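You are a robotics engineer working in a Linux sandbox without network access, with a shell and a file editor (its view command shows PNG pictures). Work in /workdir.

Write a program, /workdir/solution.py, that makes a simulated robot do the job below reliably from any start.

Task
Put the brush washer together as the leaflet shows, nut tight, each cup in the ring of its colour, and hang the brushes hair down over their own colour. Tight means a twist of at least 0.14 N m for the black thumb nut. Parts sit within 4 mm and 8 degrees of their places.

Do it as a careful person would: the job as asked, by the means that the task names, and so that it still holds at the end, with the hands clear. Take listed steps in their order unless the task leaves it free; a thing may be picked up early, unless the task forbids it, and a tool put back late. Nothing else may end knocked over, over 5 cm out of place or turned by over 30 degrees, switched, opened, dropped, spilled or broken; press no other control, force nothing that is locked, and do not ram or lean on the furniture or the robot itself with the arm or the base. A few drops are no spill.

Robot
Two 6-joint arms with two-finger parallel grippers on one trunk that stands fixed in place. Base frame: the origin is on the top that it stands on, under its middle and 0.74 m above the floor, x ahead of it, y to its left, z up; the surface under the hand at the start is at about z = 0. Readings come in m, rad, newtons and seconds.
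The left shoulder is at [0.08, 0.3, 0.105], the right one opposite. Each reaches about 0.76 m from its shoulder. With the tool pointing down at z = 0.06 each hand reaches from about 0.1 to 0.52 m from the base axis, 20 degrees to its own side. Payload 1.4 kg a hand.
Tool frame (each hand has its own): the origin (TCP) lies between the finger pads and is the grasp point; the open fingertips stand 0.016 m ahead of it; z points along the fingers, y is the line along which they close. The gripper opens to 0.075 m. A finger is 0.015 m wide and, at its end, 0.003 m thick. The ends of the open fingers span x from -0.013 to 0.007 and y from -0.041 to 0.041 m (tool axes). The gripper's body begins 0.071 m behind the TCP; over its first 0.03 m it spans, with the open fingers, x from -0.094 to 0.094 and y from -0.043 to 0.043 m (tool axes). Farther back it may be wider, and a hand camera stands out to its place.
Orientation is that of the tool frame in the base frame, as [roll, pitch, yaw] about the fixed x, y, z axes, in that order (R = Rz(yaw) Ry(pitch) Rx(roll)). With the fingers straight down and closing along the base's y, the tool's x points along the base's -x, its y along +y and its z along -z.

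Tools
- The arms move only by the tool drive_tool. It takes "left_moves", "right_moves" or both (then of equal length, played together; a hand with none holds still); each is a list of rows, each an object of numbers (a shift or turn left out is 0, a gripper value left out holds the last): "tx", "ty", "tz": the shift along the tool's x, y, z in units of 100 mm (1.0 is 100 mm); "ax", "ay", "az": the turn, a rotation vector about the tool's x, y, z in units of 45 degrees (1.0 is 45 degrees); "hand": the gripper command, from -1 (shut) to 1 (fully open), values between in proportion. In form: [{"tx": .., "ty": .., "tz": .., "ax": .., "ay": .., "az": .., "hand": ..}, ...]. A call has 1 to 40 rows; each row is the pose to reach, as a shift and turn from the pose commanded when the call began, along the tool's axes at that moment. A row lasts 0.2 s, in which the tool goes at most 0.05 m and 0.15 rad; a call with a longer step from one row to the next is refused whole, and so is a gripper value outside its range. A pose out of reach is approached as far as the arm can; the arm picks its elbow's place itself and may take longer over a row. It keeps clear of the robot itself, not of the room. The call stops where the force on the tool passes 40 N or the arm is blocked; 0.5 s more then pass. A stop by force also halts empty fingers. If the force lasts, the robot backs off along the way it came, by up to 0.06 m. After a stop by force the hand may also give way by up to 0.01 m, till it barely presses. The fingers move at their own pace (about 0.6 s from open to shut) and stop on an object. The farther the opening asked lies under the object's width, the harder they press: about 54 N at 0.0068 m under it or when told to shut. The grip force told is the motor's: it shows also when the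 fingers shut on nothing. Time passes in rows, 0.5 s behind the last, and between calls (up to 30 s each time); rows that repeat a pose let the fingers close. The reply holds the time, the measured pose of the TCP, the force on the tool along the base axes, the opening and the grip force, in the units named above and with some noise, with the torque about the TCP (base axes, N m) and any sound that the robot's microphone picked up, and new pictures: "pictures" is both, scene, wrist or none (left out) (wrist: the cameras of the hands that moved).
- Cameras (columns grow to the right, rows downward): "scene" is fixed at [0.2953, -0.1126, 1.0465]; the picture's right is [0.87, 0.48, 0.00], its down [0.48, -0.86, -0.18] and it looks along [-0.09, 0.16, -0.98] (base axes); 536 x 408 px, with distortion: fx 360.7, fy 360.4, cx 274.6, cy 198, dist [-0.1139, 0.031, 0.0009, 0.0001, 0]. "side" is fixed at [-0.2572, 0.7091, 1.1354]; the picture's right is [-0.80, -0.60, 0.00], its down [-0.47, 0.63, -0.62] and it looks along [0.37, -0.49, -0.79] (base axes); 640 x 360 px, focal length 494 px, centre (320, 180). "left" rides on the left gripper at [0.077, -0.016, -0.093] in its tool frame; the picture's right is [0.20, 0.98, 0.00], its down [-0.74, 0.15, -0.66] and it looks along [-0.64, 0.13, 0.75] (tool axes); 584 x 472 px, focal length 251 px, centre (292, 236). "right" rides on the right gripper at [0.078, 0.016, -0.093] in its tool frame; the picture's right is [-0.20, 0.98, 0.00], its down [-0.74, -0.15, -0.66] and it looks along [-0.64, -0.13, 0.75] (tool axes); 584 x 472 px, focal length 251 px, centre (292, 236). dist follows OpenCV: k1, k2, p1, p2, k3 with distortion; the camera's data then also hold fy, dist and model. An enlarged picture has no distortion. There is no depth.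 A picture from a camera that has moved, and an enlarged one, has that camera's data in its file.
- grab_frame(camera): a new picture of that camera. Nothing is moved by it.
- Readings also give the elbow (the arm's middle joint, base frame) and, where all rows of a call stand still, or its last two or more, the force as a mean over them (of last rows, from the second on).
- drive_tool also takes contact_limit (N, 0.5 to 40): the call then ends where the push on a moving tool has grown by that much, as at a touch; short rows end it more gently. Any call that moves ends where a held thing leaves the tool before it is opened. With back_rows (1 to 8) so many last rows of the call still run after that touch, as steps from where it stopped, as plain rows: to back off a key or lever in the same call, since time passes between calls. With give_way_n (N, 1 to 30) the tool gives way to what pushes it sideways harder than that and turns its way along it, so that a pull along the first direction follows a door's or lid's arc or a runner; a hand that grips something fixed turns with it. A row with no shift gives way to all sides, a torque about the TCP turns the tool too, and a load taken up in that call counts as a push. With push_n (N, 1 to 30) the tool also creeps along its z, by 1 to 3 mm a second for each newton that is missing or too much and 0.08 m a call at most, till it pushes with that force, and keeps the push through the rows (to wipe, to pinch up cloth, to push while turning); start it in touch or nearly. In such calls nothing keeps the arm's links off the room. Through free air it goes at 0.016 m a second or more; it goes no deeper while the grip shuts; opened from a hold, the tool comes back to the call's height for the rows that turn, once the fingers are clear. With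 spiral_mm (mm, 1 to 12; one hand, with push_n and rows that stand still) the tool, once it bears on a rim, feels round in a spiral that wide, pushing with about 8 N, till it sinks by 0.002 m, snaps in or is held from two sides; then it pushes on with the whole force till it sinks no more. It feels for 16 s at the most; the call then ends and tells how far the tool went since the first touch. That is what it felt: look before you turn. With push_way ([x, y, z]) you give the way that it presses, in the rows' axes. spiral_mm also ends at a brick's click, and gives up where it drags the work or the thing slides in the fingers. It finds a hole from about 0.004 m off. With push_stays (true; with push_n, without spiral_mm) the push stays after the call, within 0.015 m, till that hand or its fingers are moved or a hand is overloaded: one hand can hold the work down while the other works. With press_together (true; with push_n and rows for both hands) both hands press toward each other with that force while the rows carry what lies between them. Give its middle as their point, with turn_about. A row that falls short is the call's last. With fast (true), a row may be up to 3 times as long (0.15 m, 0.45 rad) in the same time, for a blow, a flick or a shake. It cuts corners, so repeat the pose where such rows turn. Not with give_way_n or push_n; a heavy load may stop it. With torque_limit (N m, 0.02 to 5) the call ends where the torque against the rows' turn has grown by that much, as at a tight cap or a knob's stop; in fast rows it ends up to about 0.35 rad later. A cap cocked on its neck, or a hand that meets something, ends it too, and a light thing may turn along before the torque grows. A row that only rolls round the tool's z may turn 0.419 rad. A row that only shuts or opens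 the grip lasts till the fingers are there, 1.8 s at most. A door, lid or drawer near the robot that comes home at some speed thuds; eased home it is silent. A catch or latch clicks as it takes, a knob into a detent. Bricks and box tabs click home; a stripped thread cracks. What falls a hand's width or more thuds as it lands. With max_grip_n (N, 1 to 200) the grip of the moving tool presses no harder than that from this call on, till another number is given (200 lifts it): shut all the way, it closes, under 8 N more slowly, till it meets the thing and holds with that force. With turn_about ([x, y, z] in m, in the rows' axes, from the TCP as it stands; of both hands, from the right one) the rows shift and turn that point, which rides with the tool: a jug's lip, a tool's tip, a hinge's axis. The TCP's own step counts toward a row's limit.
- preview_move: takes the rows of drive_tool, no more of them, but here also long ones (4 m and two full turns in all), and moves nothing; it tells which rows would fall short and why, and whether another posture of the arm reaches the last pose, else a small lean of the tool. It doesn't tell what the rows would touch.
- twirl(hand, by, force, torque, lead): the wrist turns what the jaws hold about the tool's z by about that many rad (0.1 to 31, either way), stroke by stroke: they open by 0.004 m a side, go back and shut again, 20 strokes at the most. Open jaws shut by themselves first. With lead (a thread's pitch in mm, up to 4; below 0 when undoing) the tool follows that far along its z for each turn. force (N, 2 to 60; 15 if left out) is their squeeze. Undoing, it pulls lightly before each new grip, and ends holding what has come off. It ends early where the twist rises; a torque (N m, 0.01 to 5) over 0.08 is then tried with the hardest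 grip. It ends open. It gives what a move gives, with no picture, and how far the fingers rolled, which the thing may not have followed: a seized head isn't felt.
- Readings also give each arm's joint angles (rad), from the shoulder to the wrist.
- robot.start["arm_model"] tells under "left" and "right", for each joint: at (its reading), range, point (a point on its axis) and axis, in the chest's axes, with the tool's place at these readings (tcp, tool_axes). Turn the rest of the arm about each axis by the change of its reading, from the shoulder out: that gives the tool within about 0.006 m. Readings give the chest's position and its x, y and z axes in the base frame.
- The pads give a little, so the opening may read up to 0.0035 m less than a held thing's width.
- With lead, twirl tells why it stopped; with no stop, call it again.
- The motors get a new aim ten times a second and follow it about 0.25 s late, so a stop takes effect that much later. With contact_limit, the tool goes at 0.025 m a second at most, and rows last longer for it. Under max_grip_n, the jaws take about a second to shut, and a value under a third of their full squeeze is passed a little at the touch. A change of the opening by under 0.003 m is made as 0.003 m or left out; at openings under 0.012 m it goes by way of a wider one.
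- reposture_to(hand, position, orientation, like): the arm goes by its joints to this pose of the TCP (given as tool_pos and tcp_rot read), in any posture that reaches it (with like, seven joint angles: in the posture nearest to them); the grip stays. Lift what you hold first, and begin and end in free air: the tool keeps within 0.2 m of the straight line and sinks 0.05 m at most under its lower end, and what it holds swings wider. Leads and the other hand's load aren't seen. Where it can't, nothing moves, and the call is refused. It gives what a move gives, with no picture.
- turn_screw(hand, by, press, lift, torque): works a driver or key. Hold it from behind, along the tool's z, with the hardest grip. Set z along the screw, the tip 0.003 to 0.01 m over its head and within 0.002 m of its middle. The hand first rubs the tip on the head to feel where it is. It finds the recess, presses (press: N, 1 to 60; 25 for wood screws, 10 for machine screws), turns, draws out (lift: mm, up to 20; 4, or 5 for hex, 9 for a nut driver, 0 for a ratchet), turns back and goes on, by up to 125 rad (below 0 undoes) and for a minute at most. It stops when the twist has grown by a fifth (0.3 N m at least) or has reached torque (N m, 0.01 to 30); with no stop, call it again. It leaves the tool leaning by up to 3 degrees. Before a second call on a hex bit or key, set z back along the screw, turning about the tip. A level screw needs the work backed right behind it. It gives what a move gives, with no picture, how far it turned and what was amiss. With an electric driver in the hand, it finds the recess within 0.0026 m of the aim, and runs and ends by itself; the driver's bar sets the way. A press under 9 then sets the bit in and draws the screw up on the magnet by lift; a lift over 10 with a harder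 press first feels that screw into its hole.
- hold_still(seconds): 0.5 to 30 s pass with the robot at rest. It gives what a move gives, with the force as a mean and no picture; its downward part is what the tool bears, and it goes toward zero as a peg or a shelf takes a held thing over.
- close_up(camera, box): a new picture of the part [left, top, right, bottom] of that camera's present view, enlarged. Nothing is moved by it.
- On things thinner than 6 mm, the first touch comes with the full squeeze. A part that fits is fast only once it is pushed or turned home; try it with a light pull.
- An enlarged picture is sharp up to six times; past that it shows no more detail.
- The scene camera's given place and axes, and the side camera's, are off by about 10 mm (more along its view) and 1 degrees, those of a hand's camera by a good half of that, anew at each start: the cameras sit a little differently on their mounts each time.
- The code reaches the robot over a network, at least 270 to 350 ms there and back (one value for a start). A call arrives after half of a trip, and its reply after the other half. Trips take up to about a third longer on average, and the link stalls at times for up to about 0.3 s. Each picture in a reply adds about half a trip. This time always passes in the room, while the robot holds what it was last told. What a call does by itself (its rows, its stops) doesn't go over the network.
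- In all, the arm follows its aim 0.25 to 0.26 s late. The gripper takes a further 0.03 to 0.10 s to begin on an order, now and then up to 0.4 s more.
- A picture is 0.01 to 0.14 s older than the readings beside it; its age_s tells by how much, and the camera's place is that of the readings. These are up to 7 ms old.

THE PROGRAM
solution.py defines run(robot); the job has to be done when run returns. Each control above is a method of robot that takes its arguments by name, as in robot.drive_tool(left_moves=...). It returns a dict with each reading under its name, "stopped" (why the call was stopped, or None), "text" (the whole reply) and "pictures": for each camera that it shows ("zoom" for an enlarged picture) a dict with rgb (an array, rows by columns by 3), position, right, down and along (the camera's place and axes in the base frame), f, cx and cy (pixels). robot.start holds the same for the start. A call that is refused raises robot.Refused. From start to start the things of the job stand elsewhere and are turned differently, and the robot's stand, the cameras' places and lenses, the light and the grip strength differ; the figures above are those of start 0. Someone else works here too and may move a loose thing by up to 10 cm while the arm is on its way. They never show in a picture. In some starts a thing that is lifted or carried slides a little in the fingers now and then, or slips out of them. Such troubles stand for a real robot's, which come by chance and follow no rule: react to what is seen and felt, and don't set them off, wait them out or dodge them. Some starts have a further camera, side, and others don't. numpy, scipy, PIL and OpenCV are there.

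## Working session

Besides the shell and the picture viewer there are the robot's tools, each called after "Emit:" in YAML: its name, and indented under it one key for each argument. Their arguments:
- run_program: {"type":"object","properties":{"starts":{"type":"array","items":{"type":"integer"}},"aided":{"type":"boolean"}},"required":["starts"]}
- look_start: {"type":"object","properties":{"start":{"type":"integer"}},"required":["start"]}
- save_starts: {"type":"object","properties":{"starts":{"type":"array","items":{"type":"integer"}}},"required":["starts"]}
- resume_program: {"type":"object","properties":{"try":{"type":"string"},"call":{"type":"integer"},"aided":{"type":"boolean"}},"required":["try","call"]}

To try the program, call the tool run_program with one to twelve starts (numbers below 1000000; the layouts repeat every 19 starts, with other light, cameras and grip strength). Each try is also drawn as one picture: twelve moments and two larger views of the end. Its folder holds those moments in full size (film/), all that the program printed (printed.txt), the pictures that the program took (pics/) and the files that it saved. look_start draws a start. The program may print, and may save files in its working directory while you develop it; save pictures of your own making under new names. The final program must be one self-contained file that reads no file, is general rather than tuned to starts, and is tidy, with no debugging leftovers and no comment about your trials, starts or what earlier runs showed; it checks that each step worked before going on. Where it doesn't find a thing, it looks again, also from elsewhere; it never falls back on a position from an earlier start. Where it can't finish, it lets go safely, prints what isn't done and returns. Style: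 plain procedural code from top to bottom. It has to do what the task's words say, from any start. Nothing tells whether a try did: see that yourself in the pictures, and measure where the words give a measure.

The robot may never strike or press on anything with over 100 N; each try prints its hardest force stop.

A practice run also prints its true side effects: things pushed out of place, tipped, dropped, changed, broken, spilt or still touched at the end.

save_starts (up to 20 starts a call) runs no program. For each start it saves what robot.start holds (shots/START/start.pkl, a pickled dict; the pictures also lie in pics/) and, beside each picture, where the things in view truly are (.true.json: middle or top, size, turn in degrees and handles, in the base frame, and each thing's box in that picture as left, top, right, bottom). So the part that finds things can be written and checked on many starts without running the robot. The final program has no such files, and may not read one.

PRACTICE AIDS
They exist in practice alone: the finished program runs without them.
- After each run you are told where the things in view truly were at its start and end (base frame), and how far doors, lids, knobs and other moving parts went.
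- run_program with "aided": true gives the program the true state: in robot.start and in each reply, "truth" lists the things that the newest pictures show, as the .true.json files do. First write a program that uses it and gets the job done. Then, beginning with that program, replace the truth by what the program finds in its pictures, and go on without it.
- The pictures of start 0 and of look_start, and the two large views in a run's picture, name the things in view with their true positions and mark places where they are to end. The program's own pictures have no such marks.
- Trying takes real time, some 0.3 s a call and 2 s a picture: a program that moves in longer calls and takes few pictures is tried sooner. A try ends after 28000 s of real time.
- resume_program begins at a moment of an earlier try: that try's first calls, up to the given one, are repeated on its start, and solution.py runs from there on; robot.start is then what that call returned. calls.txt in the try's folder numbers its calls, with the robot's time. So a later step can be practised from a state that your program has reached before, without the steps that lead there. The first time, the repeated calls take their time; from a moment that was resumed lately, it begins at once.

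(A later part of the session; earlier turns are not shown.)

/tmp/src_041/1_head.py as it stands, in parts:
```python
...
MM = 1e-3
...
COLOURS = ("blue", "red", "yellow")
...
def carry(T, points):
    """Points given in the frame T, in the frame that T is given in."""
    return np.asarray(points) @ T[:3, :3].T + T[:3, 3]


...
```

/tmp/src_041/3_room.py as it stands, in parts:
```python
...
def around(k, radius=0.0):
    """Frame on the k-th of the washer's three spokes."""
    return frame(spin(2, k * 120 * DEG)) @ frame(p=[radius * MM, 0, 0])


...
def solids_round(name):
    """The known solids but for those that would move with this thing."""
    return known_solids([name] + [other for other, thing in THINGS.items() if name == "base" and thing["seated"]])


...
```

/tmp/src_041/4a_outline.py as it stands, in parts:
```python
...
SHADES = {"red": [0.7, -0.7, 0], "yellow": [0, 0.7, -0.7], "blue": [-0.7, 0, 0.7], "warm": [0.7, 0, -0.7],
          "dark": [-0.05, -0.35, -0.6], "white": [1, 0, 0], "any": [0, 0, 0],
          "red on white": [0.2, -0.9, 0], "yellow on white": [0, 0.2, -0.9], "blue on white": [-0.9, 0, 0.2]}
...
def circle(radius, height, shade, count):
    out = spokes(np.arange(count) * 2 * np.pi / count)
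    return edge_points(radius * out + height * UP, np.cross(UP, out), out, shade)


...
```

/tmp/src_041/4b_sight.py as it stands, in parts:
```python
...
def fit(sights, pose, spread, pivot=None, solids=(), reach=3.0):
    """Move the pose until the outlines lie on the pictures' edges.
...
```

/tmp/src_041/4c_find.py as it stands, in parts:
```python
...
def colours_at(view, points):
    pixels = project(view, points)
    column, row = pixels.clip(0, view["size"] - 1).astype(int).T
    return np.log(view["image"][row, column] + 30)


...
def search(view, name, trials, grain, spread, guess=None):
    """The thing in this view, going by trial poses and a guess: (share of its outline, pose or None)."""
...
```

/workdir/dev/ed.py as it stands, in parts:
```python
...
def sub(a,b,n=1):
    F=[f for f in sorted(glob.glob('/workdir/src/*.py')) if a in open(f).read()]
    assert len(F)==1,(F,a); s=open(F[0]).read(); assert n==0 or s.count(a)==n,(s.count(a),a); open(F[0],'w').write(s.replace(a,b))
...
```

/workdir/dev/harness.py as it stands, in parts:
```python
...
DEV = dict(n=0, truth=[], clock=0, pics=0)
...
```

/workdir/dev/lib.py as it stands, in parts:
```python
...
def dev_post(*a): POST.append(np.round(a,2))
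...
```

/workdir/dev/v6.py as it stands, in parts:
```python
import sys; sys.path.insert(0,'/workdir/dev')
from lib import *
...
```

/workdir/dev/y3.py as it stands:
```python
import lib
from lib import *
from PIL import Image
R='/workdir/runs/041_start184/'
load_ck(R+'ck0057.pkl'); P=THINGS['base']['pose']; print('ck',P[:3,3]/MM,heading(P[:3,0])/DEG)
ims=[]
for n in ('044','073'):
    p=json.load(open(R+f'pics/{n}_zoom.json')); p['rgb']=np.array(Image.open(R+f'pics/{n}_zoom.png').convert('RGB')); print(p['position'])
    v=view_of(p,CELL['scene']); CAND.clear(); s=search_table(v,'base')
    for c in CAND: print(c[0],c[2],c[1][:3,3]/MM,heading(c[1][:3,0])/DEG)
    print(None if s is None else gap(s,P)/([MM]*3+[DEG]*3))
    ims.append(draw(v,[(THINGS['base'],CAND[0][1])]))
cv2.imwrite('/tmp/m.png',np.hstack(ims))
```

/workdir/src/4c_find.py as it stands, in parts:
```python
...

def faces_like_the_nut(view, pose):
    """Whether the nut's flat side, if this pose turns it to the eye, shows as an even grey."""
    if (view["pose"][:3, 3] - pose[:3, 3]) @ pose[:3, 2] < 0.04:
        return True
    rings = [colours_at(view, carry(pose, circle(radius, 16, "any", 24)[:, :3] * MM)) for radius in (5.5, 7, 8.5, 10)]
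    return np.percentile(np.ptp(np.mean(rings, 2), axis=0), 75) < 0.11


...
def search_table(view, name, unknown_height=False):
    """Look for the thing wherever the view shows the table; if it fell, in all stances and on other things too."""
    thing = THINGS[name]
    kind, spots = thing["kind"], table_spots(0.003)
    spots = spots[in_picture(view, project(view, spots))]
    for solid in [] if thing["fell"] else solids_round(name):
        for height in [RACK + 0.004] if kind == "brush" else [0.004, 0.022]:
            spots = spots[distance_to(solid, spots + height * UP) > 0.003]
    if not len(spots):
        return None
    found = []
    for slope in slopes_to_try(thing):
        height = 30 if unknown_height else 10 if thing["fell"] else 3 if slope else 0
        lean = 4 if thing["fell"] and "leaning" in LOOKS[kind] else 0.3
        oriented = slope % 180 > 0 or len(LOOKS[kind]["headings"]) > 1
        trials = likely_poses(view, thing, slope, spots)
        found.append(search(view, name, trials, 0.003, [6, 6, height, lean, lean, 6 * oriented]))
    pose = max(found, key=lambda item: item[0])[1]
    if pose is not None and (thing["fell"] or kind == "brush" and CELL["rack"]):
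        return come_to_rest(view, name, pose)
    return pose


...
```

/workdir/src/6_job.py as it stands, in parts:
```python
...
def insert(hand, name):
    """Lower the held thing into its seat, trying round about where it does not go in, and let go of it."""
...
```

```bash
cd /workdir; cat src/4a_outline.py; cat src/4b_sight.py
```

```text
# ---------------------------------------------------------------- outlines

# An outline is a table of edge points in the thing's frame: place, direction along the edge,
# direction out of the thing, and the mix of red, green and blue that is stronger inside.
SHADES = {"red": [0.7, -0.7, 0], "yellow": [0, 0.7, -0.7], "blue": [-0.7, 0, 0.7], "warm": [0.7, 0, -0.7],
          "dark": [-0.05, -0.35, -0.6], "white": [1, 0, 0], "any": [0, 0, 0],
          "red on white": [0.2, -0.9, 0], "yellow on white": [0, 0.2, -0.9], "blue on white": [-0.9, 0, 0.2]}


def edge_points(places, along, out, shade):
    return np.hstack(np.broadcast_arrays(places, along, out, np.array(SHADES[shade], float)))


def carry_edges(T, points):
    R = T[:3, :3]
    return np.c_[carry(T, points[:, :3]), points[:, 3:6] @ R.T, points[:, 6:9] @ R.T, points[:, 9:]]


def line(a, b, out, shade, count):
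    a, b = np.array(a, float), np.array(b, float)
    return edge_points(np.linspace(a, b, count + 2)[1:-1], b - a, out, shade)


def spokes(turns):
    return np.c_[np.cos(turns), np.sin(turns), 0 * turns]


def circle(radius, height, shade, count):
    out = spokes(np.arange(count) * 2 * np.pi / count)
    return edge_points(radius * out + height * UP, np.cross(UP, out), out, shade)


def facing(points, eye):
    return np.einsum("ij,ij->i", eye - points[:, :3], points[:, 6:9]) > 0


def rim(eye, radius, bottom, top, shade, count, hollow=False):
    """The two half circles that bound a round wall as seen from the eye."""
    low, high = circle(radius, bottom, shade, count), circle(radius, top, shade, count)
    if hollow:
        low[:, 6:9] = high[:, 6:9] = -low[:, 6:9]
    near = facing(high, eye)
    return np.vstack([low[near == (eye[2] > bottom)], high[near != (eye[2] > top)]])


def flanks(eye, profile, shade, count):
    """The two sides of a turned shape, given as (height, radius) pairs."""
    parts = []
    for (z0, r0), (z1, r1) in zip(profile, profile[1:]):
        z, r = np.linspace([z0, r0], [z1, r1], 2 * count + 1)[1::2].T
        slope = (r1 - r0) / (z1 - z0)
        cosine = (r + slope * (eye[2] - z)) / max(length(eye[:2]), 1)
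        for side in (-1, 1):
            out = spokes(heading(eye) + side * np.arccos(cosine.clip(-1, 1)))
            points = edge_points(r[:, None] * out + np.outer(z, UP), slope * out + UP, out, shade)
            parts.append(points[np.abs(cosine) < 0.95])
    return np.vstack(parts)


def band(eye, radius, height, way, shade):
    """The edge across a rod, on the side that faces the eye."""
    out = spokes(heading(eye) + np.linspace(-0.6, 0.6, 4))
    return edge_points(radius * out + height * UP, np.cross(UP, out), way * UP, shade)


def corners(across, height):
    return across / 3 ** 0.5 * spokes(np.arange(6) * 60 * DEG) + height * UP


def socket(across, height):
    ends = corners(across, height)
    return np.vstack([line(a, b, (a + b) * [1, 1, 0], "dark", 4) for a, b in zip(ends, np.roll(ends, 1, 0))])


def on_spokes(eye, part):
    """A part that stands 52 mm out on each of the three spokes."""
    parts = []
    for k in range(3):
        R, at = spin(2, k * 120 * DEG), 52 * spokes(np.array([k * 120 * DEG]))[0]
        parts.append(carry_edges(frame(R, at), part((eye - at) @ R, COLOURS[k])))
    return np.vstack(parts)


def base_outline(eye, _):
    def ring(eye, colour):
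        shade = colour + " on white"
        outer = rim(eye, 32, 12, 18.5, shade, 36)
        filled = THINGS[colour + " cup"]["seated"]
        return outer if filled else np.vstack([outer, rim(eye, 28, 12, 18.5, shade, 24, hollow=True)])

    plate = circle(91.6, 12, "white", 72)
    parts = [plate[~facing(plate, eye * [0.6, 0.6, 1])], on_spokes(eye, ring)]
    return np.vstack(parts + [socket(16.4, 36)] * (not THINGS["post"]["seated"]))


def cup_outline(eye, thing):
    colour = thing["colour"]
    mouth = [rim(eye, 25.1, 45, 45, colour, 40, hollow=True)] * bool(eye[2] > 55)
    points = np.vstack([rim(eye, 27.1, 0.6, 45.2, colour, 40), flanks(eye, [(4, 27), (43, 27)], colour, 8), *mouth])
    points[points[:, 2] < 1, :2] *= 0.97  # the foot is rounded
    return points[points[:, 2] > 14] if thing["seated"] else points


def grid_outline(eye, _):
    return np.vstack([rim(eye, 22, 0.1, 5.9, "dark", 40), flanks(eye, [(0, 22), (6, 22)], "dark", 2),
                      rim(eye, 5.8, 40, 52.8, "dark", 12), flanks(eye, [(41, 5.8), (52, 5.8)], "dark", 4),
                      flanks(eye, [(22, 2.7), (38, 2.7)], "dark", 3)])


def nut_outline(eye, _):
    boss = np.vstack([circle(8, 0, "any", 18), circle(8, 3.5, "any", 18)])
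    return np.vstack([rim(eye, 14, 6, 15.4, "dark", 36), flanks(eye, [(7, 14), (15, 14)], "dark", 4),
                      circle(3.1, 16, "dark", 12), circle(3.1, 0, "dark", 12),
                      boss[facing(boss, eye)], flanks(eye, [(0.5, 8), (3, 8)], "any", 2)])


def post_outline(eye, _):
    parts = [flanks(eye, [(115, 3), (125, 3)], "any", 3), band(eye, 2, 126, 1, "any")]
    for across, bottom, top, count in ((16, 3, 94, 10), (12, 96, 110.5, 3)):
        ends = corners(across, 0)
        faces = ends + np.roll(ends, 1, 0)
        seen = np.einsum("ij,ij->i", faces, eye - ends) > 0.25 * length(faces) * length(eye[:2])
        for k in range(6):
            if seen[k] or seen[(k + 1) % 6]:
                parts.append(line(ends[k] + bottom * UP, ends[k] + top * UP, np.cross(UP, eye), "any", count))
            if seen[k]:
                parts.append(line(ends[k] + top * UP, ends[k - 1] + top * UP, UP, "any", 2))
            if seen[k] and bottom < 10:
                parts.append(line(ends[k] + bottom * UP, ends[k - 1] + bottom * UP, UP, "any", 2))
    return np.vstack(parts)


def hanger_outline(eye, _):
    def head(eye, _):
        parts = []
        for side in (-1, 1):
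            parts.append(circle(6.25, 10, "dark", 12) + np.r_[0, 15 * side, np.zeros(10)])
            walls = np.vstack([line([-7, 27 * side, 10], [7, 27 * side, 10], [0, side, 0], "white", 3),
                               line([-33, 9 * side, 9.5], [-13, 9 * side, 9.5], [0, side, 0], "white", 4),
                               line([12 * side, 8, 10], [12 * side, 23, 10], [side, 0, 0], "white", 3),
                               line([12 * side, -8, 10], [12 * side, -23, 10], [side, 0, 0], "white", 3)])
            parts.append(walls[~facing(walls, eye)])
        return np.vstack(parts)

    return np.vstack([on_spokes(eye, head), socket(12.5, 20), circle(16.5, 20, "any", 18)])


def brush_outline(eye, thing):
    colour = thing["colour"]
    handle = [(79, 5.25), (102, 5.25), (125, 5.2), (148, 4.35), (167, 2.9)]
    return np.vstack([
        flanks(eye, [(3, 1.3), (9, 3.4), (16, 4.8), (23, 4.5)], "warm", 2), band(eye, 4.5, 24, 1, "warm"),
        flanks(eye, [(26, 4.6), (44, 5.2)], "any", 3), band(eye, 5.25, 48.5, -1, colour),
        flanks(eye, [(50, 5.25), (69, 5.25)], colour, 4), flanks(eye, [(72.5, 9.4), (75.5, 9.4)], "dark", 2),
        band(eye, 8.5 if eye[2] > 74 else 5.3, 71.5, -1, "dark"),
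        band(eye, 8.5 if eye[2] < 74 else 5.3, 76.5, 1, "dark"),
        flanks(eye, handle, colour, 4), band(eye, 1.5, 170, 1, colour)])


def leaflet_outline(*_):
    ends = carry(LEAFLET_LEAN, [[0, 210, 240], [0, 210, 0], [0, -210, 0], [0, -210, 240]])
    return np.vstack([line(a, b, a + b - 2 * ends.mean(0), "white", count)
                      for a, b, count in zip(ends, ends[1:], (18, 40, 18))])


def finger_outline(eye, thing):
    parts, half = [], thing["opening"] / MM / 2
    for side in (-1, 1):
        tip, bend, root, inner, back, heel = np.array(
            [[6.24, 3, 16], [7.83, 6.02, -11], [7.7, 21.45, -48], [6.24, 0, 16], [-6.24, 0, 16], [-38.3, 0, -30]]
        ) * [1, side, 1] + [0, side * half, 0]
        parts += [line(tip, bend, [0, side, 0], "dark", 8), line(bend, root, [0, side, 0], "dark", 9),
                  line(inner, tip, UP, "dark", 2)]
        if side * eye[1] < half - 4:
            parts.append(line(back, heel, [0, -side, 0], "dark", 14))
        if side * eye[1] < half - 12:
            parts.append(line(inner, back, [0, -side, 0], "dark", 3))
    return np.vstack(parts)


OUTLINES = {"base": base_outline, "cup": cup_outline, "grid": grid_outline, "nut": nut_outline,
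            "post": post_outline, "hanger": hanger_outline, "brush": brush_outline,
            "leaflet": leaflet_outline, "fingers": finger_outline}


def blocked_by(solid, points, eye):
    """Which of the points the solid hides from the eye."""
    at, round_, (a, b, bottom, top) = solid
    skin = 0.9 * MM
    start = (points - at[:3, 3]) @ at[:3, :3]
    way = (eye - points) @ at[:3, :3] + 1e-9
    cuts = [(np.array([[bottom + skin], [top - skin]]) - start[:, 2]) / way[:, 2]]
    if round_:
        square = np.einsum("ij,ij->i", way[:, :2], way[:, :2])
        middle = -np.einsum("ij,ij->i", start[:, :2], way[:, :2]) / square
        inside = (b - skin) ** 2 - length(start[:, :2] + middle[:, None] * way[:, :2]) ** 2
        cuts.append(middle + np.array([[-1], [1]]) * np.sqrt(inside.clip(0) / square))
    else:
        cuts += [(np.array([[skin - half], [half - skin]]) - start[:, k]) / way[:, k] for k, half in enumerate((a, b))]
    enter, leave = np.min(cuts, 1).max(0).clip(0), np.max(cuts, 1).min(0).clip(max=1)
    hit = leave > enter
    if round_ and a:
        hit &= np.maximum(*[length(start[:, :2] + t[:, None] * way[:, :2]) for t in (enter, leave)]) > a + skin
    return hit


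def hidden(points, eye, solids, balls=()):
    hit = np.zeros(len(points), bool)
    for solid in solids:
        hit |= blocked_by(solid, points, eye)
    if len(balls):
        way, to_ball = points - eye, balls[:, :3] - eye
        share = ((way @ to_ball.T) / length(way)[:, None] ** 2).clip(0, 1)
        hit |= (length(share[..., None] * way[:, None] - to_ball) < balls[:, 3]).any(1)
    return hit


def part_outline(view, thing, pose):
    """Edge points of the thing at this pose, in the base frame, but for those that it hides itself."""
    eye = (view["pose"][:3, 3] - pose[:3, 3]) @ pose[:3, :3]
    points = OUTLINES[thing["kind"]](eye / MM, thing)
    if thing["kind"] not in ("leaflet", "fingers", "post", "brush"):
        points = points[~hidden(points[:, :3] * MM, eye, SOLIDS[thing["kind"]])]
    return carry_edges(pose, np.c_[points[:, :3] * MM, points[:, 3:]])


def outline(view, thing, pose):
    """The thing's edge points; those of the base take in the cups, and all that is seated on it hides some."""
    points, solids = [part_outline(view, thing, pose)], []
    for part in THINGS.values() if thing["kind"] == "base" else []:
        if part["seated"]:
            at = pose @ np.linalg.inv(thing["pose"]) @ part["pose"]
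            solids += solids_of(part["kind"], at)
            if part["kind"] == "cup":
                points.append(part_outline(view, part, at))
    points = np.vstack(points)
    return points[~hidden(points[:, :3], view["pose"][:3, 3], solids + solids_of("base", pose))] if solids else points


# ---------------------------------------------------------------- pictures

def camera_pose(picture):
    axes = np.array([picture["right"], picture["down"], picture["along"]]).T
    return frame(Rotation.from_matrix(axes).as_matrix(), picture["position"])


def lens_of(picture):
    return dict(size=np.array(picture["rgb"].shape[1::-1]), f=picture["f"],
                centre=np.array([picture["cx"], picture["cy"]]))


def view_of(picture, pose, own_hand=None):
    """A picture made ready for fitting, with the balls of the arms that stand in it."""
    balls = [placed_balls(tool_pose(hand), hand_balls(hand, ARMS[hand]["width"], camera=False))
             if hand == own_hand else robot_balls(hand, ARMS[hand]["q"], hand_balls(hand, ARMS[hand]["width"]))
             for hand in HANDS]
    return dict(lens_of(picture), image=cv2.GaussianBlur(picture["rgb"].astype(np.float32), (0, 0), 0.8),
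                pose=pose, balls=np.vstack(balls), slopes={})


def project(view, points):
    local = (points - view["pose"][:3, 3]) @ view["pose"][:3, :3]
    return view["centre"] + view["f"] * local[..., :2] / local[..., 2:].clip(0.01)


def in_picture(view, pixels, border=6):
    return ((pixels > border) & (pixels < view["size"] - border)).all(-1)


def enlarged(camera, pose, point, zoom):
    """Close-up of the part of the camera's picture round a point."""
    lens = CELL["lenses"][camera]
    size = lens["size"]
    corner = np.clip(project(dict(lens, pose=pose), point) - size / zoom / 2, 0, size - size / zoom)
    box = [*corner.tolist(), *(corner + size / zoom).tolist()]
    return CELL["robot"].close_up(camera=camera, box=box)["pictures"]["zoom"]


def hand_view(hand, point=None, zoom=1.6):
    """A new picture of the hand's camera: all of it, or enlarged round a point."""
    arm = ARMS[hand]
    if point is None:
        picture = CELL["robot"].grab_frame(camera=hand)["pictures"][hand]
    else:
        picture = enlarged(hand, tool_pose(hand) @ arm["mount"], point, zoom)
    arm["q"] = angles(shifted(camera_pose(picture) @ np.linalg.inv(arm["told_mount"]), -SHOULDERS[hand]))
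    return view_of(picture, tool_pose(hand) @ arm["mount"], hand)


def framed_view(hand, points, most=5):
    """A new picture of the hand's camera, enlarged as far as all these points stay in it."""
    lens = dict(CELL["lenses"][hand], pose=tool_pose(hand) @ ARMS[hand]["mount"])
    pixels = project(lens, points).clip(0, lens["size"])
    low, high = pixels.min(0), pixels.max(0)
    ray = np.r_[((low + high) / 2 - lens["centre"]) / lens["f"], 1]
    zoom = (lens["size"] / (1.25 * (high - low) + 20)).min()
    return hand_view(hand, carry(lens["pose"], ray), np.clip(zoom, 1.1, most))


def scene_view(point=None):
    """A new picture of the scene camera: enlarged round a point, or all of it pieced together."""
    if point is not None:
        return view_of(enlarged("scene", CELL["scene"], point, 3), CELL["scene"])
    lens = CELL["lenses"]["scene"]
    size, (cx, cy) = lens["size"], 3 * lens["centre"]
    whole = dict(rgb=np.zeros((*(size[::-1] * 3), 3), np.float32), f=2.8 * lens["f"], cx=cx, cy=cy)
    for corner in grid_of(*np.outer(size, [0.32, 0, 0.64])):
        box = [*corner.tolist(), *(corner + 0.36 * size).tolist()]
        tile = CELL["robot"].close_up(camera="scene", box=box)["pictures"]["zoom"]
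        scale = whole["f"] / tile["f"]
        shift = [whole[c] - 0.5 - scale * (tile[c] - 0.5) for c in ("cx", "cy")]
        layer = cv2.warpAffine(np.dstack([tile["rgb"], np.ones(size[::-1])]).astype(np.float32),
                               np.c_[scale * np.eye(2), shift], tuple(3 * size))
        covered, filled = layer[..., 3] > 0.999, whole["rgb"].any(2)
        both = covered & filled
        gain = np.median((whole["rgb"][both] + 1) / (layer[both, :3] + 1), 0) if both.any() else 1
        whole["rgb"][covered & ~filled] = gain * layer[covered & ~filled, :3]
    return view_of(whole, CELL["scene"])


def across_edges(view, points):
    """Pixels of the edge points, and the picture's directions across the edges, out of the thing."""
    pixels = project(view, points[:, :3])
    along, out = (project(view, points[:, :3] + 1e-6 * points[:, k:k + 3]) - pixels for k in (3, 6))
    normals = along[:, ::-1] * [1, -1] / (length(along)[:, None] + 1e-15)
    return pixels, normals * np.where(np.einsum("ij,ij->i", normals, out) < 0, -1, 1)[:, None]


def contrast(steps, shades):
    """How much the colour steps from outside to inside look like the expected ones."""
    return np.where(shades.any(-1), np.einsum("...c,...c->...", steps, shades), 0.45 * length(steps))


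def scan(view, thing, trials, grain, keep=3, accept=lambda pose: True):
    """The poses whose outlines suit the picture best. trials: pairs of a pose and shifts for it."""
    trials = [(turn, shifts) for turn, shifts in trials if len(shifts)]
    if not trials:
        return []
    distance = length(trials[0][0][:3, 3] + trials[0][1].mean(0) - view["pose"][:3, 3])
    blur = float(np.round(np.clip(0.6 * grain * view["f"] / distance, 1, 8)))
    if blur not in view["slopes"]:
        smooth = cv2.GaussianBlur(np.log(view["image"] + 30), (0, 0), blur)
        slopes = np.stack(np.gradient(smooth, axis=(1, 0)), 2) * -2.5 * blur
        slopes[[0, -1]] = slopes[:, [0, -1]] = 0
        view["slopes"][blur] = slopes
    slopes, limit = view["slopes"][blur], view["size"] - 1
    found = []
    for turn, shifts in trials:
        cells = np.floor((shifts - shifts.min(0)) / max(0.1, distance / 5)) @ [1, 100, 0]
        for cell in np.unique(cells):
            best = shifts[cells == cell]
            middle = best.mean(0)
            points = outline(view, thing, shifted(turn, middle))
            normals = across_edges(view, points)[1]
            for part in (slice(0, None, max(1, len(points) // 22)), slice(None)):
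                places = points[part, :3] + (best - middle)[:, None]
                column, row = np.moveaxis(project(view, places).clip(0, limit).astype(int), -1, 0)
                steps = (slopes[row, column] * normals[part, :, None]).sum(2)
                scores = np.tanh(contrast(steps, points[part, 9:]) / 0.12).mean(1)
                order = np.argsort(-scores)[:max(40, len(best) // 25)]
                best, scores = best[order], scores[order]
            found += [(score, shifted(turn, shift)) for score, shift in zip(scores[:25], best)]
    poses = []
    for _, pose in sorted(found, key=lambda item: -item[0])[:1000]:
        if all(length(gap(pose, other) * [1, 1, 1, 0.04, 0.04, 0.04]) > 0.015 for other in poses) and accept(pose):
            poses.append(pose)
        if len(poses) == keep:
            break
    return poses


def nearest_edges(view, points, reach):
    """For each edge point: its pixel, the way across, how far off the picture's edge lies, and its strength."""
    pixels, normals = across_edges(view, points)
    offsets = np.arange(-reach - 1.5, reach + 1.6, 0.5)
    tracks = (pixels[:, None] + offsets[:, None] * normals[:, None] - 0.5).astype(np.float32)
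    aside = (normals[:, None, ::-1] * [1.3, -1.3]).astype(np.float32)
    colours = sum(cv2.remap(view["image"], tracks + k * aside, None, cv2.INTER_LINEAR, borderMode=cv2.BORDER_REPLICATE)
                  for k in (-1, 0, 1)) / 3
    steps = (colours[:, :-4] - colours[:, 4:]) / (colours.mean(1, keepdims=True) + 30)
    strength = contrast(steps, points[:, None, 9:])
    before, at, after, offsets = strength[:, :-2], strength[:, 1:-1], strength[:, 2:], offsets[3:-3]
    peaks = np.where((at >= before) & (at > after), np.tanh(at / 0.25), -1)
    pick = np.arange(len(points)), (peaks * (1 - 0.5 * (offsets / reach) ** 2)).argmax(1)
    bend = np.minimum(before[pick] - 2 * at[pick] + after[pick], -1e-6)
    off = offsets[pick[1]] + (0.25 * (before[pick] - after[pick]) / bend).clip(-0.5, 0.5)
    return pixels, normals, off, np.where(peaks[pick] > 0, at[pick], 0)


def fit(sights, pose, spread, pivot=None, solids=(), reach=3.0):
    """Move the pose until the outlines lie on the pictures' edges.

    sights: (view, thing) pairs. spread: how far the pose may be off, in mm and degrees, along and
    about the pivot's axes. Returns the pose and the share of the edge points that were met.
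    """
    pivot = frame(p=pose[:3, 3]) if pivot is None else pivot
    held, x = np.linalg.inv(pivot) @ pose, np.zeros(6)
    # The seventh unknown is by how many pixels blur and glare make the thing look fatter.
    stiffness = np.diag(1 / np.r_[np.multiply(spread, [MM] * 3 + [DEG] * 3) + 1e-7, 0.7] ** 2)
    for step, share in enumerate((1, 1, 0.7, 0.5, 0.35, 0.25, 0, 0, 0)):
        moved = pivot @ nudge(x)
        if step in (0, 3, 6):
            shown, total = [], 0
            for view, thing in sights:
                points = outline(view, thing, moved @ held)
                total += len(points)
                points = points[in_picture(view, project(view, points[:, :3]))
                                & ~hidden(points[:, :3], view["pose"][:3, 3], solids, view["balls"])]
                shown.append((view, points, np.linalg.inv(moved)))
            shown = [item for item in shown if len(item[1]) >= 10]
            if not shown:
                return pose, 0.0
        slopes, offs, weights, met = [], [], [], []
        for view, points, back in shown:
            points = carry_edges(moved @ back, points)
            scale = view["f"] * MM / np.median(length(points[:, :3] - view["pose"][:3, 3]))
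            pixels, normals, off, strength = nearest_edges(view, points, max(2.0, 0.8 * scale, share * reach * scale))
            trials = [carry(pivot @ nudge(x + d) @ np.linalg.inv(moved), points[:, :3]) for d in 1e-5 * np.eye(6)]
            slopes.append(np.c_[np.einsum("knd,nd->nk", project(view, np.array(trials)) - pixels, normals) / 1e-5,
                                points[:, 9:].any(1)])
            offs.append(off)
            weights.append(np.c_[np.tanh(strength / 0.1), 0 * off + max(0.6, 0.3 * scale, 0.4 * share * reach * scale)])
            met.append((strength > 0.035) & (np.abs(off) < max(1.3, 0.65 * scale)))
        slopes, offs, (trust, noise) = np.vstack(slopes), np.concatenate(offs), np.vstack(weights).T
        change = np.zeros(7)
        for _ in range(3):
            weight = 0.3 * trust / (noise ** 2 + (offs - slopes @ change) ** 2)
            change = np.linalg.solve(slopes.T * weight @ slopes + stiffness,
                                     slopes.T @ (weight * offs) - stiffness[:, :6] @ x)
        x = x + change[:6]
    met = np.concatenate(met)
    return pivot @ nudge(x) @ held, met.sum() / max(len(met), 0.25 * total, 16)
```

```bash
cd /workdir; cat src/1_head.py; cat src/5b_calib.py; ls runs | tail -30; ls shots | wc -l; nproc
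```

```text
"""Put the brush washer together and hang the brushes.

Things are found by fitting their outlines to pictures: first with the scene
camera, then from close by with a hand's camera. Each arm is calibrated on its
own fingers and on the washer's base. Lengths are in m and angles in rad,
except in the tables of shapes, which are in mm. Poses are 4 x 4 matrices.
"""
from contextlib import suppress

import cv2
import numpy as np
from scipy.optimize import least_squares
from scipy.spatial import ConvexHull
from scipy.spatial.transform import Rotation

MM = 1e-3
DEG = np.pi / 180
UP = np.array([0.0, 0.0, 1.0])
HANDS = ("left", "right")
COLOURS = ("blue", "red", "yellow")

CELL = {}    # the robot, its scene camera and the random numbers of the planner
ARMS = {}    # for each hand: calibration, joint angles, opening and what it holds
THINGS = {}  # for each thing: kind, colour, pose and, once fitted in, its seat on the base


class Trouble(Exception):
    """A step did not work as planned."""


# ---------------------------------------------------------------- geometry

def frame(R=np.eye(3), p=np.zeros(3)):
    """Pose from a rotation and a position; either may be a stack."""
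    R, p = np.asarray(R), np.asarray(p)
    T = np.zeros(np.broadcast_shapes(R.shape[:-2], p.shape[:-1]) + (4, 4))
    T[..., :3, :3], T[..., :3, 3], T[..., 3, 3] = R, p, 1
    return T


def spin(axis, angle):
    """Rotation about the x, y or z axis (0, 1, 2)."""
    i, j = (axis + 1) % 3, (axis + 2) % 3
    R = np.zeros(np.shape(angle) + (3, 3))
    R[..., axis, axis] = 1
    R[..., i, i] = R[..., j, j] = np.cos(angle)
    R[..., j, i], R[..., i, j] = np.sin(angle), -np.sin(angle)
    return R


def nudge(x):
    """Pose from a shift and a rotation vector."""
    x = np.asarray(x, float)
    return frame(Rotation.from_rotvec(x[..., 3:]).as_matrix(), x[..., :3])


def gap(A, B):
    """Shift and rotation vector that lead from pose A to pose B, in A's axes."""
    D = np.linalg.inv(A) @ B
    return np.concatenate([D[..., :3, 3], Rotation.from_matrix(D[..., :3, :3]).as_rotvec()], -1)


def carry(T, points):
    """Points given in the frame T, in the frame that T is given in."""
    return np.asarray(points) @ T[:3, :3].T + T[:3, 3]


def shifted(T, shift):
    return frame(p=shift) @ T


def raised(tool, height):
    """The tool's pose moved upward, square to the line along which the fingers close."""
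    across = tool[..., :3, 1]
    return shifted(tool, height * unit(UP - across * across[..., 2:]))


def pointing_down(yaw, tilt):
    """Tool axes with the fingers down, tilted away from the hand's camera."""
    return spin(2, yaw) @ np.diag([-1.0, 1.0, -1.0]) @ spin(1, -np.asarray(tilt))


def length(v):
    return np.linalg.norm(v, axis=-1)


def heading(v):
    return np.arctan2(v[..., 1], v[..., 0])


def unit(v):
    return v / length(v)[..., None]


def other_hand(hand):
    return HANDS[1 - HANDS.index(hand)]


def grid_of(*axes):
    """All combinations of the given values, one to a row."""
    return np.stack(np.meshgrid(*axes, indexing="ij"), -1).reshape(-1, len(axes))


# ---------------------------------------------------------------- calibration

def calibrate_camera(hand):
    """Find how the camera sits on the hand from pictures of the fingers."""
    arm, sights = ARMS[hand], []
    for opening in (0.03, WIDEST):
        width = set_fingers(hand, opening)
        view = hand_view(hand, carry(tool_pose(hand), [0, 0, -0.008]), 1.25)
        sights.append((dict(view, pose=arm["told_mount"], balls=()), dict(kind="fingers", opening=width)))
    steps = np.arange(-0.0165, 0.017, 0.0015)
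    starts = [start for view, fingers in sights
              for start in scan(view, fingers, [(np.eye(4), grid_of(steps, steps, steps))], 0.001, keep=2)]
    fits = [fit(sights, start, [8, 8, 8, 0.5, 0.5, 0.5], np.eye(4), reach=2.5) for start in starts]
    seen, share = max(fits, key=lambda item: item[1])
    dev_note("fingers", hand, share, gap(np.eye(4), seen) / ([MM] * 3 + [DEG] * 3), views=sights, pose=seen)  #DEV
    if share < 0.6:
        raise Trouble(f"the {hand} camera does not show the fingers")
    arm["mount"] = np.linalg.inv(seen) @ arm["told_mount"]


def view_postures(hand, point, distances, tilts, other_postures=()):
    """Joint angles at which the hand's camera shows the point over the fingers, clear of the other arm."""
    rng = CELL["rng"]
    R = pointing_down(rng.uniform(-np.pi, np.pi, 6000), rng.uniform(*tilts, 6000) * DEG) \
        @ spin(0, rng.uniform(-25, 25, 6000) * DEG)
    ahead = ARMS[hand]["mount"][:3, 3] + np.outer(rng.uniform(*distances, 6000), [-0.36, 0, 0.93])
    q = joints_for(hand, frame(R, point - np.einsum("nij,nj->ni", R, ahead)))
    q = q[(joint_room(q) > 0.1) & (q[:, 2] > STRETCHED) & (np.abs(q[:, 4]) < 1.3) & (np.abs(q[:, 5]) < 1.7)]
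    for posture in (None, *other_postures):
        q = q[room_between_arms(hand, q, posture) > 0.055]
    return q[:200][clearances(hand, q[:200], WIDEST, floor=HEADROOM).min(1) > 0.02] if len(q) else q


def viewpoints(hand, point, count, distances=(0.2, 0.3)):
    """Some postures to look at the point from, unlike each other; none if it cannot be seen."""
    q = view_postures(hand, point, distances, (-30, 50))
    chosen = [q[length(q - READY).argmin()]] if len(q) else []
    while 0 < len(chosen) < count:
        chosen.append(q[length((q[:, None] - chosen) * [2, 2, 2, 1.5, 1, 0.7]).min(1).argmax()])
    ordered = chosen[:1]
    for _ in chosen[1:]:
        ordered.append(min((c for c in chosen if not any(c is d for d in ordered)),
                           key=lambda c: length(c - ordered[-1])))
    return ordered


def solve_arm(hand, sightings, mount):
    """Fit joint offsets, shoulder and camera to the base as seen from several postures. Returns the worst miss."""
    arm, base = ARMS[hand], THINGS["base"]["pose"]
    q, seen = (np.array(column) for column in zip(*sightings))
    spread = np.r_[np.array([0.5, 0.5, 1, 3, 1.5, 2.5]) * DEG, [0.01] * 3, [0.0006] * 3, [0.25 * DEG] * 3,
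                   0.04, 0.04, 4 * DEG]
    noise = np.r_[0.0005, 0.0005, 0.0007, [0.25 * DEG] * 3]

    def unpack(x):
        x = x * spread
        return x[:6], SHOULDERS[hand] + x[6:9], mount @ nudge(x[9:15]), base @ nudge([*x[15:17], 0, 0, 0, x[17]])

    def misses(x):
        offsets, origin, camera, pose = unpack(x)
        at_ready = links(READY + offsets)[3][:3, 3] + origin - links(READY)[3][:3, 3] - SHOULDERS[hand]
        return np.r_[(gap(pose, shifted(links(q + offsets)[3], origin) @ camera @ seen) / noise).ravel(),
                     x, at_ready / 0.004]

    solution = least_squares(misses, np.zeros(len(spread)), max_nfev=30)
    arm["offsets"], arm["origin"], arm["mount"], pose = unpack(solution.x)
    note_pose("base", pose)
    dev_note("solve", hand, len(q), np.abs(solution.fun[:6 * len(q)]).max(), arm["offsets"] / DEG, (arm["origin"] - SHOULDERS[hand]) / MM, solution.x[9:15], pose[:2, 3] / MM)  #DEV
    return np.abs(solution.fun[:6 * len(q)]).max()


def calibrate_arm(hand):
    """Look at the base from several sides to learn where the tool truly is at given readings."""
    arm, base = ARMS[hand], THINGS["base"]
    mount, sightings = arm["mount"], []
    arm.update(offsets=np.zeros(6), origin=SHOULDERS[hand])
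    try:
        postures = viewpoints(hand, base["pose"][:3, 3], 5)
        if not postures:
            raise Trouble(f"the {hand} camera cannot be brought over the base")
        for q in postures:
            travel(hand, q)
            view = hand_view(hand, base["pose"][:3, 3], 1.3)
            reach = 0.06 if len(sightings) < 2 else 0.03
            steps = np.arange(-reach, reach + 1e-6, 0.004)
            trials = [(turned_about(base["pose"], base["pose"][:3, 3], turn * DEG),
                       grid_of(steps, steps, np.arange(-2, 3) * reach / 4)) for turn in (-6, 0, 6)]
            pose = search(view, "base", trials, 0.004, [15, 15, 15, 5, 5, 5])[1]
            if pose is None:
                raise Trouble("the base is not where it was")
            pose = fit([(view, base)], pose, [15, 15, 15, 5, 5, 5], reach=2)[0]
            sightings.append((arm["q"], np.linalg.inv(view["pose"]) @ pose))
            if solve_arm(hand, sightings, mount) > 8:
                raise Trouble("the views of the base do not agree")
    except Trouble:
        arm.update(offsets=np.zeros(6), origin=SHOULDERS[hand], mount=mount)
        raise


039_start149
039_start150
039_start151
039_start152
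039_start154
039_start155
040_start153
040_start156
040_start157
040_start158
040_start159
040_start160
040_start161
040_start162
040_start163
040_start164
040_start165
040_start166
041_start166
041_start167
041_start168
041_start169
041_start170
041_start171
041_start172
041_start173
041_start174
041_start175
041_start176
041_start184
39
2
```

```bash
cd /workdir; grep -n "def around" -A4 src/3_room.py; cat > /tmp/e.py <<'EOF'
import sys; sys.path.insert(0,'/workdir/dev')
from ed import *
sub('''def faces_like_the_nut(view, pose):''','''def turned_to_its_rings(view, pose):
    """Of the three turns of the base that give the same outline, the one that gives each ring its colour."""
    ring, shades = circle(30, 18, "any", 36)[:, :3] * MM, np.array([SHADES[colour] for colour in COLOURS])
    hues = [shades @ colours_at(view, carry(pose @ around(k, 52), ring)).mean(0) for k in range(3)]
    dev_post([np.trace(np.roll(hues, -turn, 0)) for turn in range(3)])  #DEV
    return pose @ around(np.argmax([np.trace(np.roll(hues, -turn, 0)) for turn in range(3)]), 0)


def faces_like_the_nut(view, pose):''')
sub('''        found.append(search(view, name, trials, 0.003, [6, 6, height, lean, lean, 6 * oriented]))
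    pose = max(found, key=lambda item: item[0])[1]
''','''        spread = [6, 6, height, lean, lean, 6 * oriented]
        found.append(search(view, name, trials, 0.003, spread))
    pose = max(found, key=lambda item: item[0])[1]
    if pose is not None and kind == "base":
        return fit([(view, thing)], turned_to_its_rings(view, pose), spread, solids=solids_round(name))[0]
''')
EOF
python3 /tmp/e.py; cd dev; export OMP_NUM_THREADS=1; sed -i 's/print(None if s is None/print(POST[-1:],None if s is None/' y3.py; timeout 200 python3 y3.py; ls /workdir/dev; grep -n "dev_post" -A3 /workdir/dev/*.py | head -20; ls /workdir/runs/041_start184 | head -30
```

```text
11:def around(k, radius=0.0):
12-    """Frame on the k-th of the washer's three spokes."""
13-    return frame(spin(2, k * 120 * DEG)) @ frame(p=[radius * MM, 0, 0])
14-
15-
ck [283.69  58.67  -0.  ] 3.5587643672583726
[0.2808, -0.0412, 1.0481]
base 0.9239130434782609 [274.85  71.4    0.  ] -115.00869937762903
[array([[-0.19,  0.41, -0.22]])] [  7.75 -13.42   0.01  -0.02  -0.07  -1.39]
[0.2808, -0.0412, 1.0481]
base 0.9202898550724637 [274.86  71.34   0.  ] -114.99696774778378
[array([[-0.19,  0.4 , -0.21]])] [  7.73 -13.37   0.01  -0.02  -0.05  -1.41]
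base0.py
c1.py
cal008.pkl
dog.py
drop.py
drop2.py
e1.py
e2.py
e3.py
e4.py
e5.py
e6.py
ed.py
f1.py
f2.py
final.sh
g1.py
g2.py
g3.py
g4.py
g5.py
g6.py
g7.py
g8.py
g9.py
geo.py
h1.py
h2.py
h3.py
h4.py
h5.py
harness.py
kin.py
lg.sh
lib.py
mk.sh
mock.py
mont.py
moved.py
n1.py
n2.py
n3.py
n4.py
n5.py
n6.py
p1.py
p2.py
p3.py
p4.py
p5.py
p6.py
p7.py
p8.py
p9.py
q1.py
r1.py
r2.py
rackmove.py
rp.py
t1.py
tl.py
v1.py
v2.py
v3.py
v4.py
v5.py
v6.py
v7.py
v8.py
v9.py
w1.py
w2.py
w3.py
x1.py
y1.py
y2.py
y3.py
/workdir/dev/harness.py:78:def dev_post(*a): print("   post colour", np.round(a, 2).tolist(), file=open("cands.txt", "a"))
/workdir/dev/harness.py-79-def dev_nut(hand):
/workdir/dev/harness.py-80-    dev_mark('nut over stud'); raise SystemError('nut')
/workdir/dev/harness.py-81-_run = run
--
/workdir/dev/lib.py:42:def dev_post(*a): POST.append(np.round(a,2))
/workdir/dev/lib.py-43-def load_ck(f):
/workdir/dev/lib.py-44-    n,a,t,c=pickle.load(open(f,'rb')); ARMS.update(a); THINGS.clear(); THINGS.update(t); CELL.update(c)
/workdir/dev/lib.py-45-    for x in THINGS.values(): x.setdefault('fell',False); x.setdefault('misled',[])
calls.txt
cands.txt
ck0057.pkl
ck0067.pkl
ck0085.pkl
ck0097.pkl
ck0113.pkl
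ck0123.pkl
ck0139.pkl
ck0153.pkl
ck0173.pkl
ck0185.pkl
ck0205.pkl
ck0215.pkl
ck0239.pkl
ck0244.pkl
ck0252.pkl
ck0276.pkl
ck0283.pkl
ck0291.pkl
ck0315.pkl
ck0327.pkl
ck0344.pkl
ck0415.pkl
ck0418.pkl
ck0432.pkl
ck0438.pkl
ck0448.pkl
ck0514.pkl
ck0528.pkl
```

```bash
cd /workdir; for d in runs/03[5-9]_* runs/041_*; do [ -f $d/log.txt ] && echo "$d $(grep -c align $d/log.txt) $(grep align $d/log.txt | tr -s ' ' | cut -c1-80 | tr '\n' '|')"; done | cut -c1-200 | tail -60; ls runs/041_start166 | grep survey; sed -n 1,77p dev/harness.py | grep -n "survey" -A6
```

```text
runs/039_start134 2 [36 82s cpu20] align [ 10.3 -16.4 0. -0. -0. -1.4]|[58 131s cpu24] align [-4.8 4.5 -0.1 -0. -0. 2.5]|
runs/039_start135 2 [35 80s cpu24] align [-11.5 2.9 0. 0. 0. -0.1]|[57 126s cpu27] align [ 2.5 4.2 -0. 0. -0. 0.6]|
runs/039_start145 2 [35 82s cpu24] align [ 2.8 -9.3 -0. 0. -0.1 0.8]|[57 128s cpu27] align [-2.3 5.7 -0. 0. -0.1 1. ]|
runs/039_start146 2 [35 77s cpu21] align [-7.6 1.4 0. 0. 0. 0.1]|[57 123s cpu24] align [ 2.1 6.6 -0. 0. 0. 0.1]|
runs/039_start147 2 [36 83s cpu22] align [ 0.6 -10.4 0. -0. 0. -0.4]|[58 132s cpu25] align [ 5.6 2.9 -0. -0. -0. 0.5]|
runs/039_start148 2 [35 79s cpu21] align [17.4 -9.9 0. -0. -0. -1.3]|[57 128s cpu24] align [-2. 3.1 -0.1 -0. -0. 1.5]|
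runs/039_start149 2 [36 81s cpu23] align [-18.9 -12.6 -0. 0. 0. -1.9]|[58 127s cpu26] align [ 5.2 4.2 -0. -0. -0. 1.5]|
runs/039_start150 2 [36 84s cpu23] align [ 11.4 -11.8 0. 0. -0. -0.3]|[58 132s cpu26] align [-4.1 5.7 -0. 0. -0. 0.7]|
runs/039_start151 2 [57 130s cpu27] align [ 1. 14.8 -0. -0. 0. 0.2]|[79 176s cpu30] align [-0.6 1.6 -0. 0. 0. 0.8]|
runs/039_start152 2 [35 80s cpu22] align [ 1.4 17.9 0. 0. -0. -0.6]|[57 128s cpu26] align [-1.3 3.6 -0.1 0. -0. 0.7]|
runs/039_start154 2 [35 74s cpu19] align [ 8. -9.4 0. -0. -0. 0.6]|[57 121s cpu22] align [ 2.7 3.4 -0.1 0. -0. 0. ]|
runs/039_start155 2 [44 82s cpu24] align [ 3.1 13.1 0. 0. -0. -1.1]|[66 125s cpu28] align [ 0.6 4. -0.1 0. 0. 1.5]|
runs/041_start166 2 [35 85s cpu28] align [ 9.4 -10.7 0. -0. -0. -2.1]|[57 131s cpu30] align [ 4.5 3.4 -0.1 -0. -0. -0. ]|
runs/041_start167 2 [36 86s cpu28] align [-8.2 11.6 0. 0. -0. -0. ]|[74 169s cpu34] align [-3.4 4.7 -0. -0. -0. 2. ]|
runs/041_start168 2 [35 83s cpu27] align [-5.8 1.8 -0. 0. -0. -2.9]|[57 129s cpu30] align [ 2.4 6.2 0. -0. -0. 2.4]|
runs/041_start169 2 [35 80s cpu24] align [14.8 -6.3 0. 0. -0. 0.3]|[57 128s cpu28] align [-4.6 4.4 -0.1 0. -0. 0.4]|
runs/041_start170 2 [35 79s cpu27] align [-8.2 29. 0. 0.1 0. 0.5]|[57 125s cpu30] align [-2.7 4.1 -0.3 0. 0. 0.7]|
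runs/041_start171 2 [35 78s cpu23] align [-5.1 7.3 0. 0. 0. -0.6]|[57 124s cpu26] align [ 0.6 4.8 -0. 0. -0. 1.1]|
runs/041_start172 2 [36 89s cpu27] align [ 4.7 -1.1 0. -0. -0. -0.1]|[58 135s cpu30] align [-5.5 4.5 -0. 0. -0. 2.3]|
runs/041_start173 2 [35 89s cpu26] align [ 12. -25.8 0. -0. -0. 0.2]|[57 137s cpu29] align [ 4.5 2.8 -0. -0. -0. 0.2]|
runs/041_start174 2 [35 83s cpu27] align [ -1.1 -19.8 -0. 0. -0. -1.2]|[57 129s cpu30] align [-1. 4.9 -0. -0. -0. 1.5]|
runs/041_start175 2 [36 86s cpu25] align [ 2. -9.9 -0. 0.1 -0.1 -0.8]|[58 131s cpu28] align [-1.8 4.8 -0. 0.1 -0.1 0.8]|
runs/041_start176 2 [36 89s cpu25] align [-0.9 6.9 0. 0. -0. -0.9]|[58 137s cpu28] align [ 6.4 4.6 0. -0. -0. 1.1]|
runs/041_start184 0 
s0013_survey.pkl
v0013_survey.jpg
50:def dev_survey(view):
51:    dev_draw(view, [(t, t['pose']) for t in THINGS.values() if t['pose'] is not None], 'survey'); dev_keep(view, 'survey')
52:    log('survey missing', [n for n, t in THINGS.items() if t['pose'] is None])
53-def dev_seen(name, before, pose):
54-    log('seen', name, DEV['best'][2], 'moved', (pose - before)[:3, 3] / MM, gap(before, pose)[3:] / DEG, dev_true(name, pose))
55-    dev_draw(DEV['view'], [(THINGS[name], pose)], 'seen ' + name); dev_keep(DEV['view'], 'seen', name=name, before=before, pose=pose, truth=DEV['truth'])
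56-def dev_rel(name, pose):
57-    a, b = dev_true(name, pose, 1), dev_true('base', THINGS['base']['pose'], 1)
58-    return '' if a == '' or b == '' else f'rel{(a[0] - b[0]) / MM} tilt{a[1]}'
```

```bash
cd /workdir; grep -n -i "met some\|Trying\|TROUBLE" runs/041_start166/log.txt | head; grep -n "yellow brush" runs/041_start166/log.txt | head -30
```

```text
374:[583 1311s cpu115] TROUBLE first yellow brush the fingers met something on their way down to the first yellow brush
370:[575 1286s cpu114] MARK fit in the first yellow brush
372:[580 1305s cpu115] seen first yellow brush 0.92 moved [ 0.9 -5.2 -1.8] [ 0.1 -0.3  0. ] err[ 2.8  0.2 -2.5] tilt90
374:[583 1311s cpu115] TROUBLE first yellow brush the fingers met something on their way down to the first yellow brush
375:[583 1311s cpu115] MARK fit in the first yellow brush
377:[589 1332s cpu117] seen first yellow brush 1.00 moved [-3.3  1.   2.7] [ 0.3  0.2 -0. ] err[-0.5  1.5  0.6] tilt90
378:[596 1343s cpu117] gripped first yellow brush right 9.70 [-0.6  0.7  0.7 -0.2  0.   0.2] tilt/lean [ -8.4 -36. ]
379:[598 1345s cpu117] held first yellow brush 1 0.96 [-2.3 -0.5 -0.1 -0.9  1.3  0. ] rel[ 4.8 -0.9  5.5] tilt91 mytilt 90.93
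380:[598 1345s cpu117] MARK holding first yellow brush
386:[607 1375s cpu119] held first yellow brush 2 0.88 [ 0.5  3.6 -2.8  0.4 -0.2  0. ] rel[ 2.2 -1.7  1.2] tilt2 mytilt 2.10
388:[607 1375s cpu119] over first yellow brush [ 7.3 -0.6 -9.5  1.5 -1.5 -0.1]
392:[612 1383s cpu120] held first yellow brush 2 0.88 [0.1 0.3 0.2 0.3 0.1 0. ] rel[ 2.1 -1.7  1.6] tilt1 mytilt 0.78
394:[612 1383s cpu121] over first yellow brush [ 0.7  0.5  2.1  0.7 -0.3  0.1]
396:[618 1394s cpu121] lowered first yellow brush [ 0.9 -1.5 -0.9] [-0.7 -0.4  1.3]
399:[622 1398s cpu121] checked first yellow brush 1 0.63 [ 0.6 -0.1 -1.2  2.5] rel[0.4 1.5 2. ] tilt0
400:[622 1398s cpu121] MARK fit in the second yellow brush
401:[629 1422s cpu122] seen second yellow brush 0.94 moved [ 3.1 -6.4 -3.4] [-0.4 -0.3 -0. ] err[ 5.  -0.4 -5.1] tilt90
402:[632 1428s cpu122] gripped second yellow brush left 10.40 [ 1.2  0.6  0.3 -0.3  0.4 -0.1] tilt/lean [-15.4  -0. ]
403:[634 1431s cpu122] held second yellow brush 1 0.81 [ 2.  -0.3 -0.1 -0.2  0.8  0. ] rel[ 6.9  2.8 -0. ] tilt90 mytilt 89.79
404:[634 1431s cpu122] MARK holding second yellow brush
410:[643 1458s cpu124] held second yellow brush 2 0.88 [-0.7  2.8  4.7 -0.2 -0.4 -0. ] rel[3.4 0.9 2.1] tilt2 mytilt 3.26
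412:[643 1458s cpu124] over second yellow brush [ -3.1   1.4 -19.4   3.    1.3   0.1]
416:[648 1465s cpu125] held second yellow brush 2 0.89 [-0.   0.4  0.2  0.1  0.1  0. ] rel[2.6 0.1 2.9] tilt1 mytilt 0.31
418:[648 1465s cpu125] over second yellow brush [ 0.7  0.8  0.7  0.3 -0.2  0.1]
420:[654 1476s cpu125] lowered second yellow brush [ 0.4  0.6 -0.3] [-1.3 -0.6  2.5]
424:[658 1479s cpu125] checked second yellow brush 2 0.78 [-1.5  0.6 -0.9  1. ] rel[ 1.3 -0.7  1.4] tilt0
```

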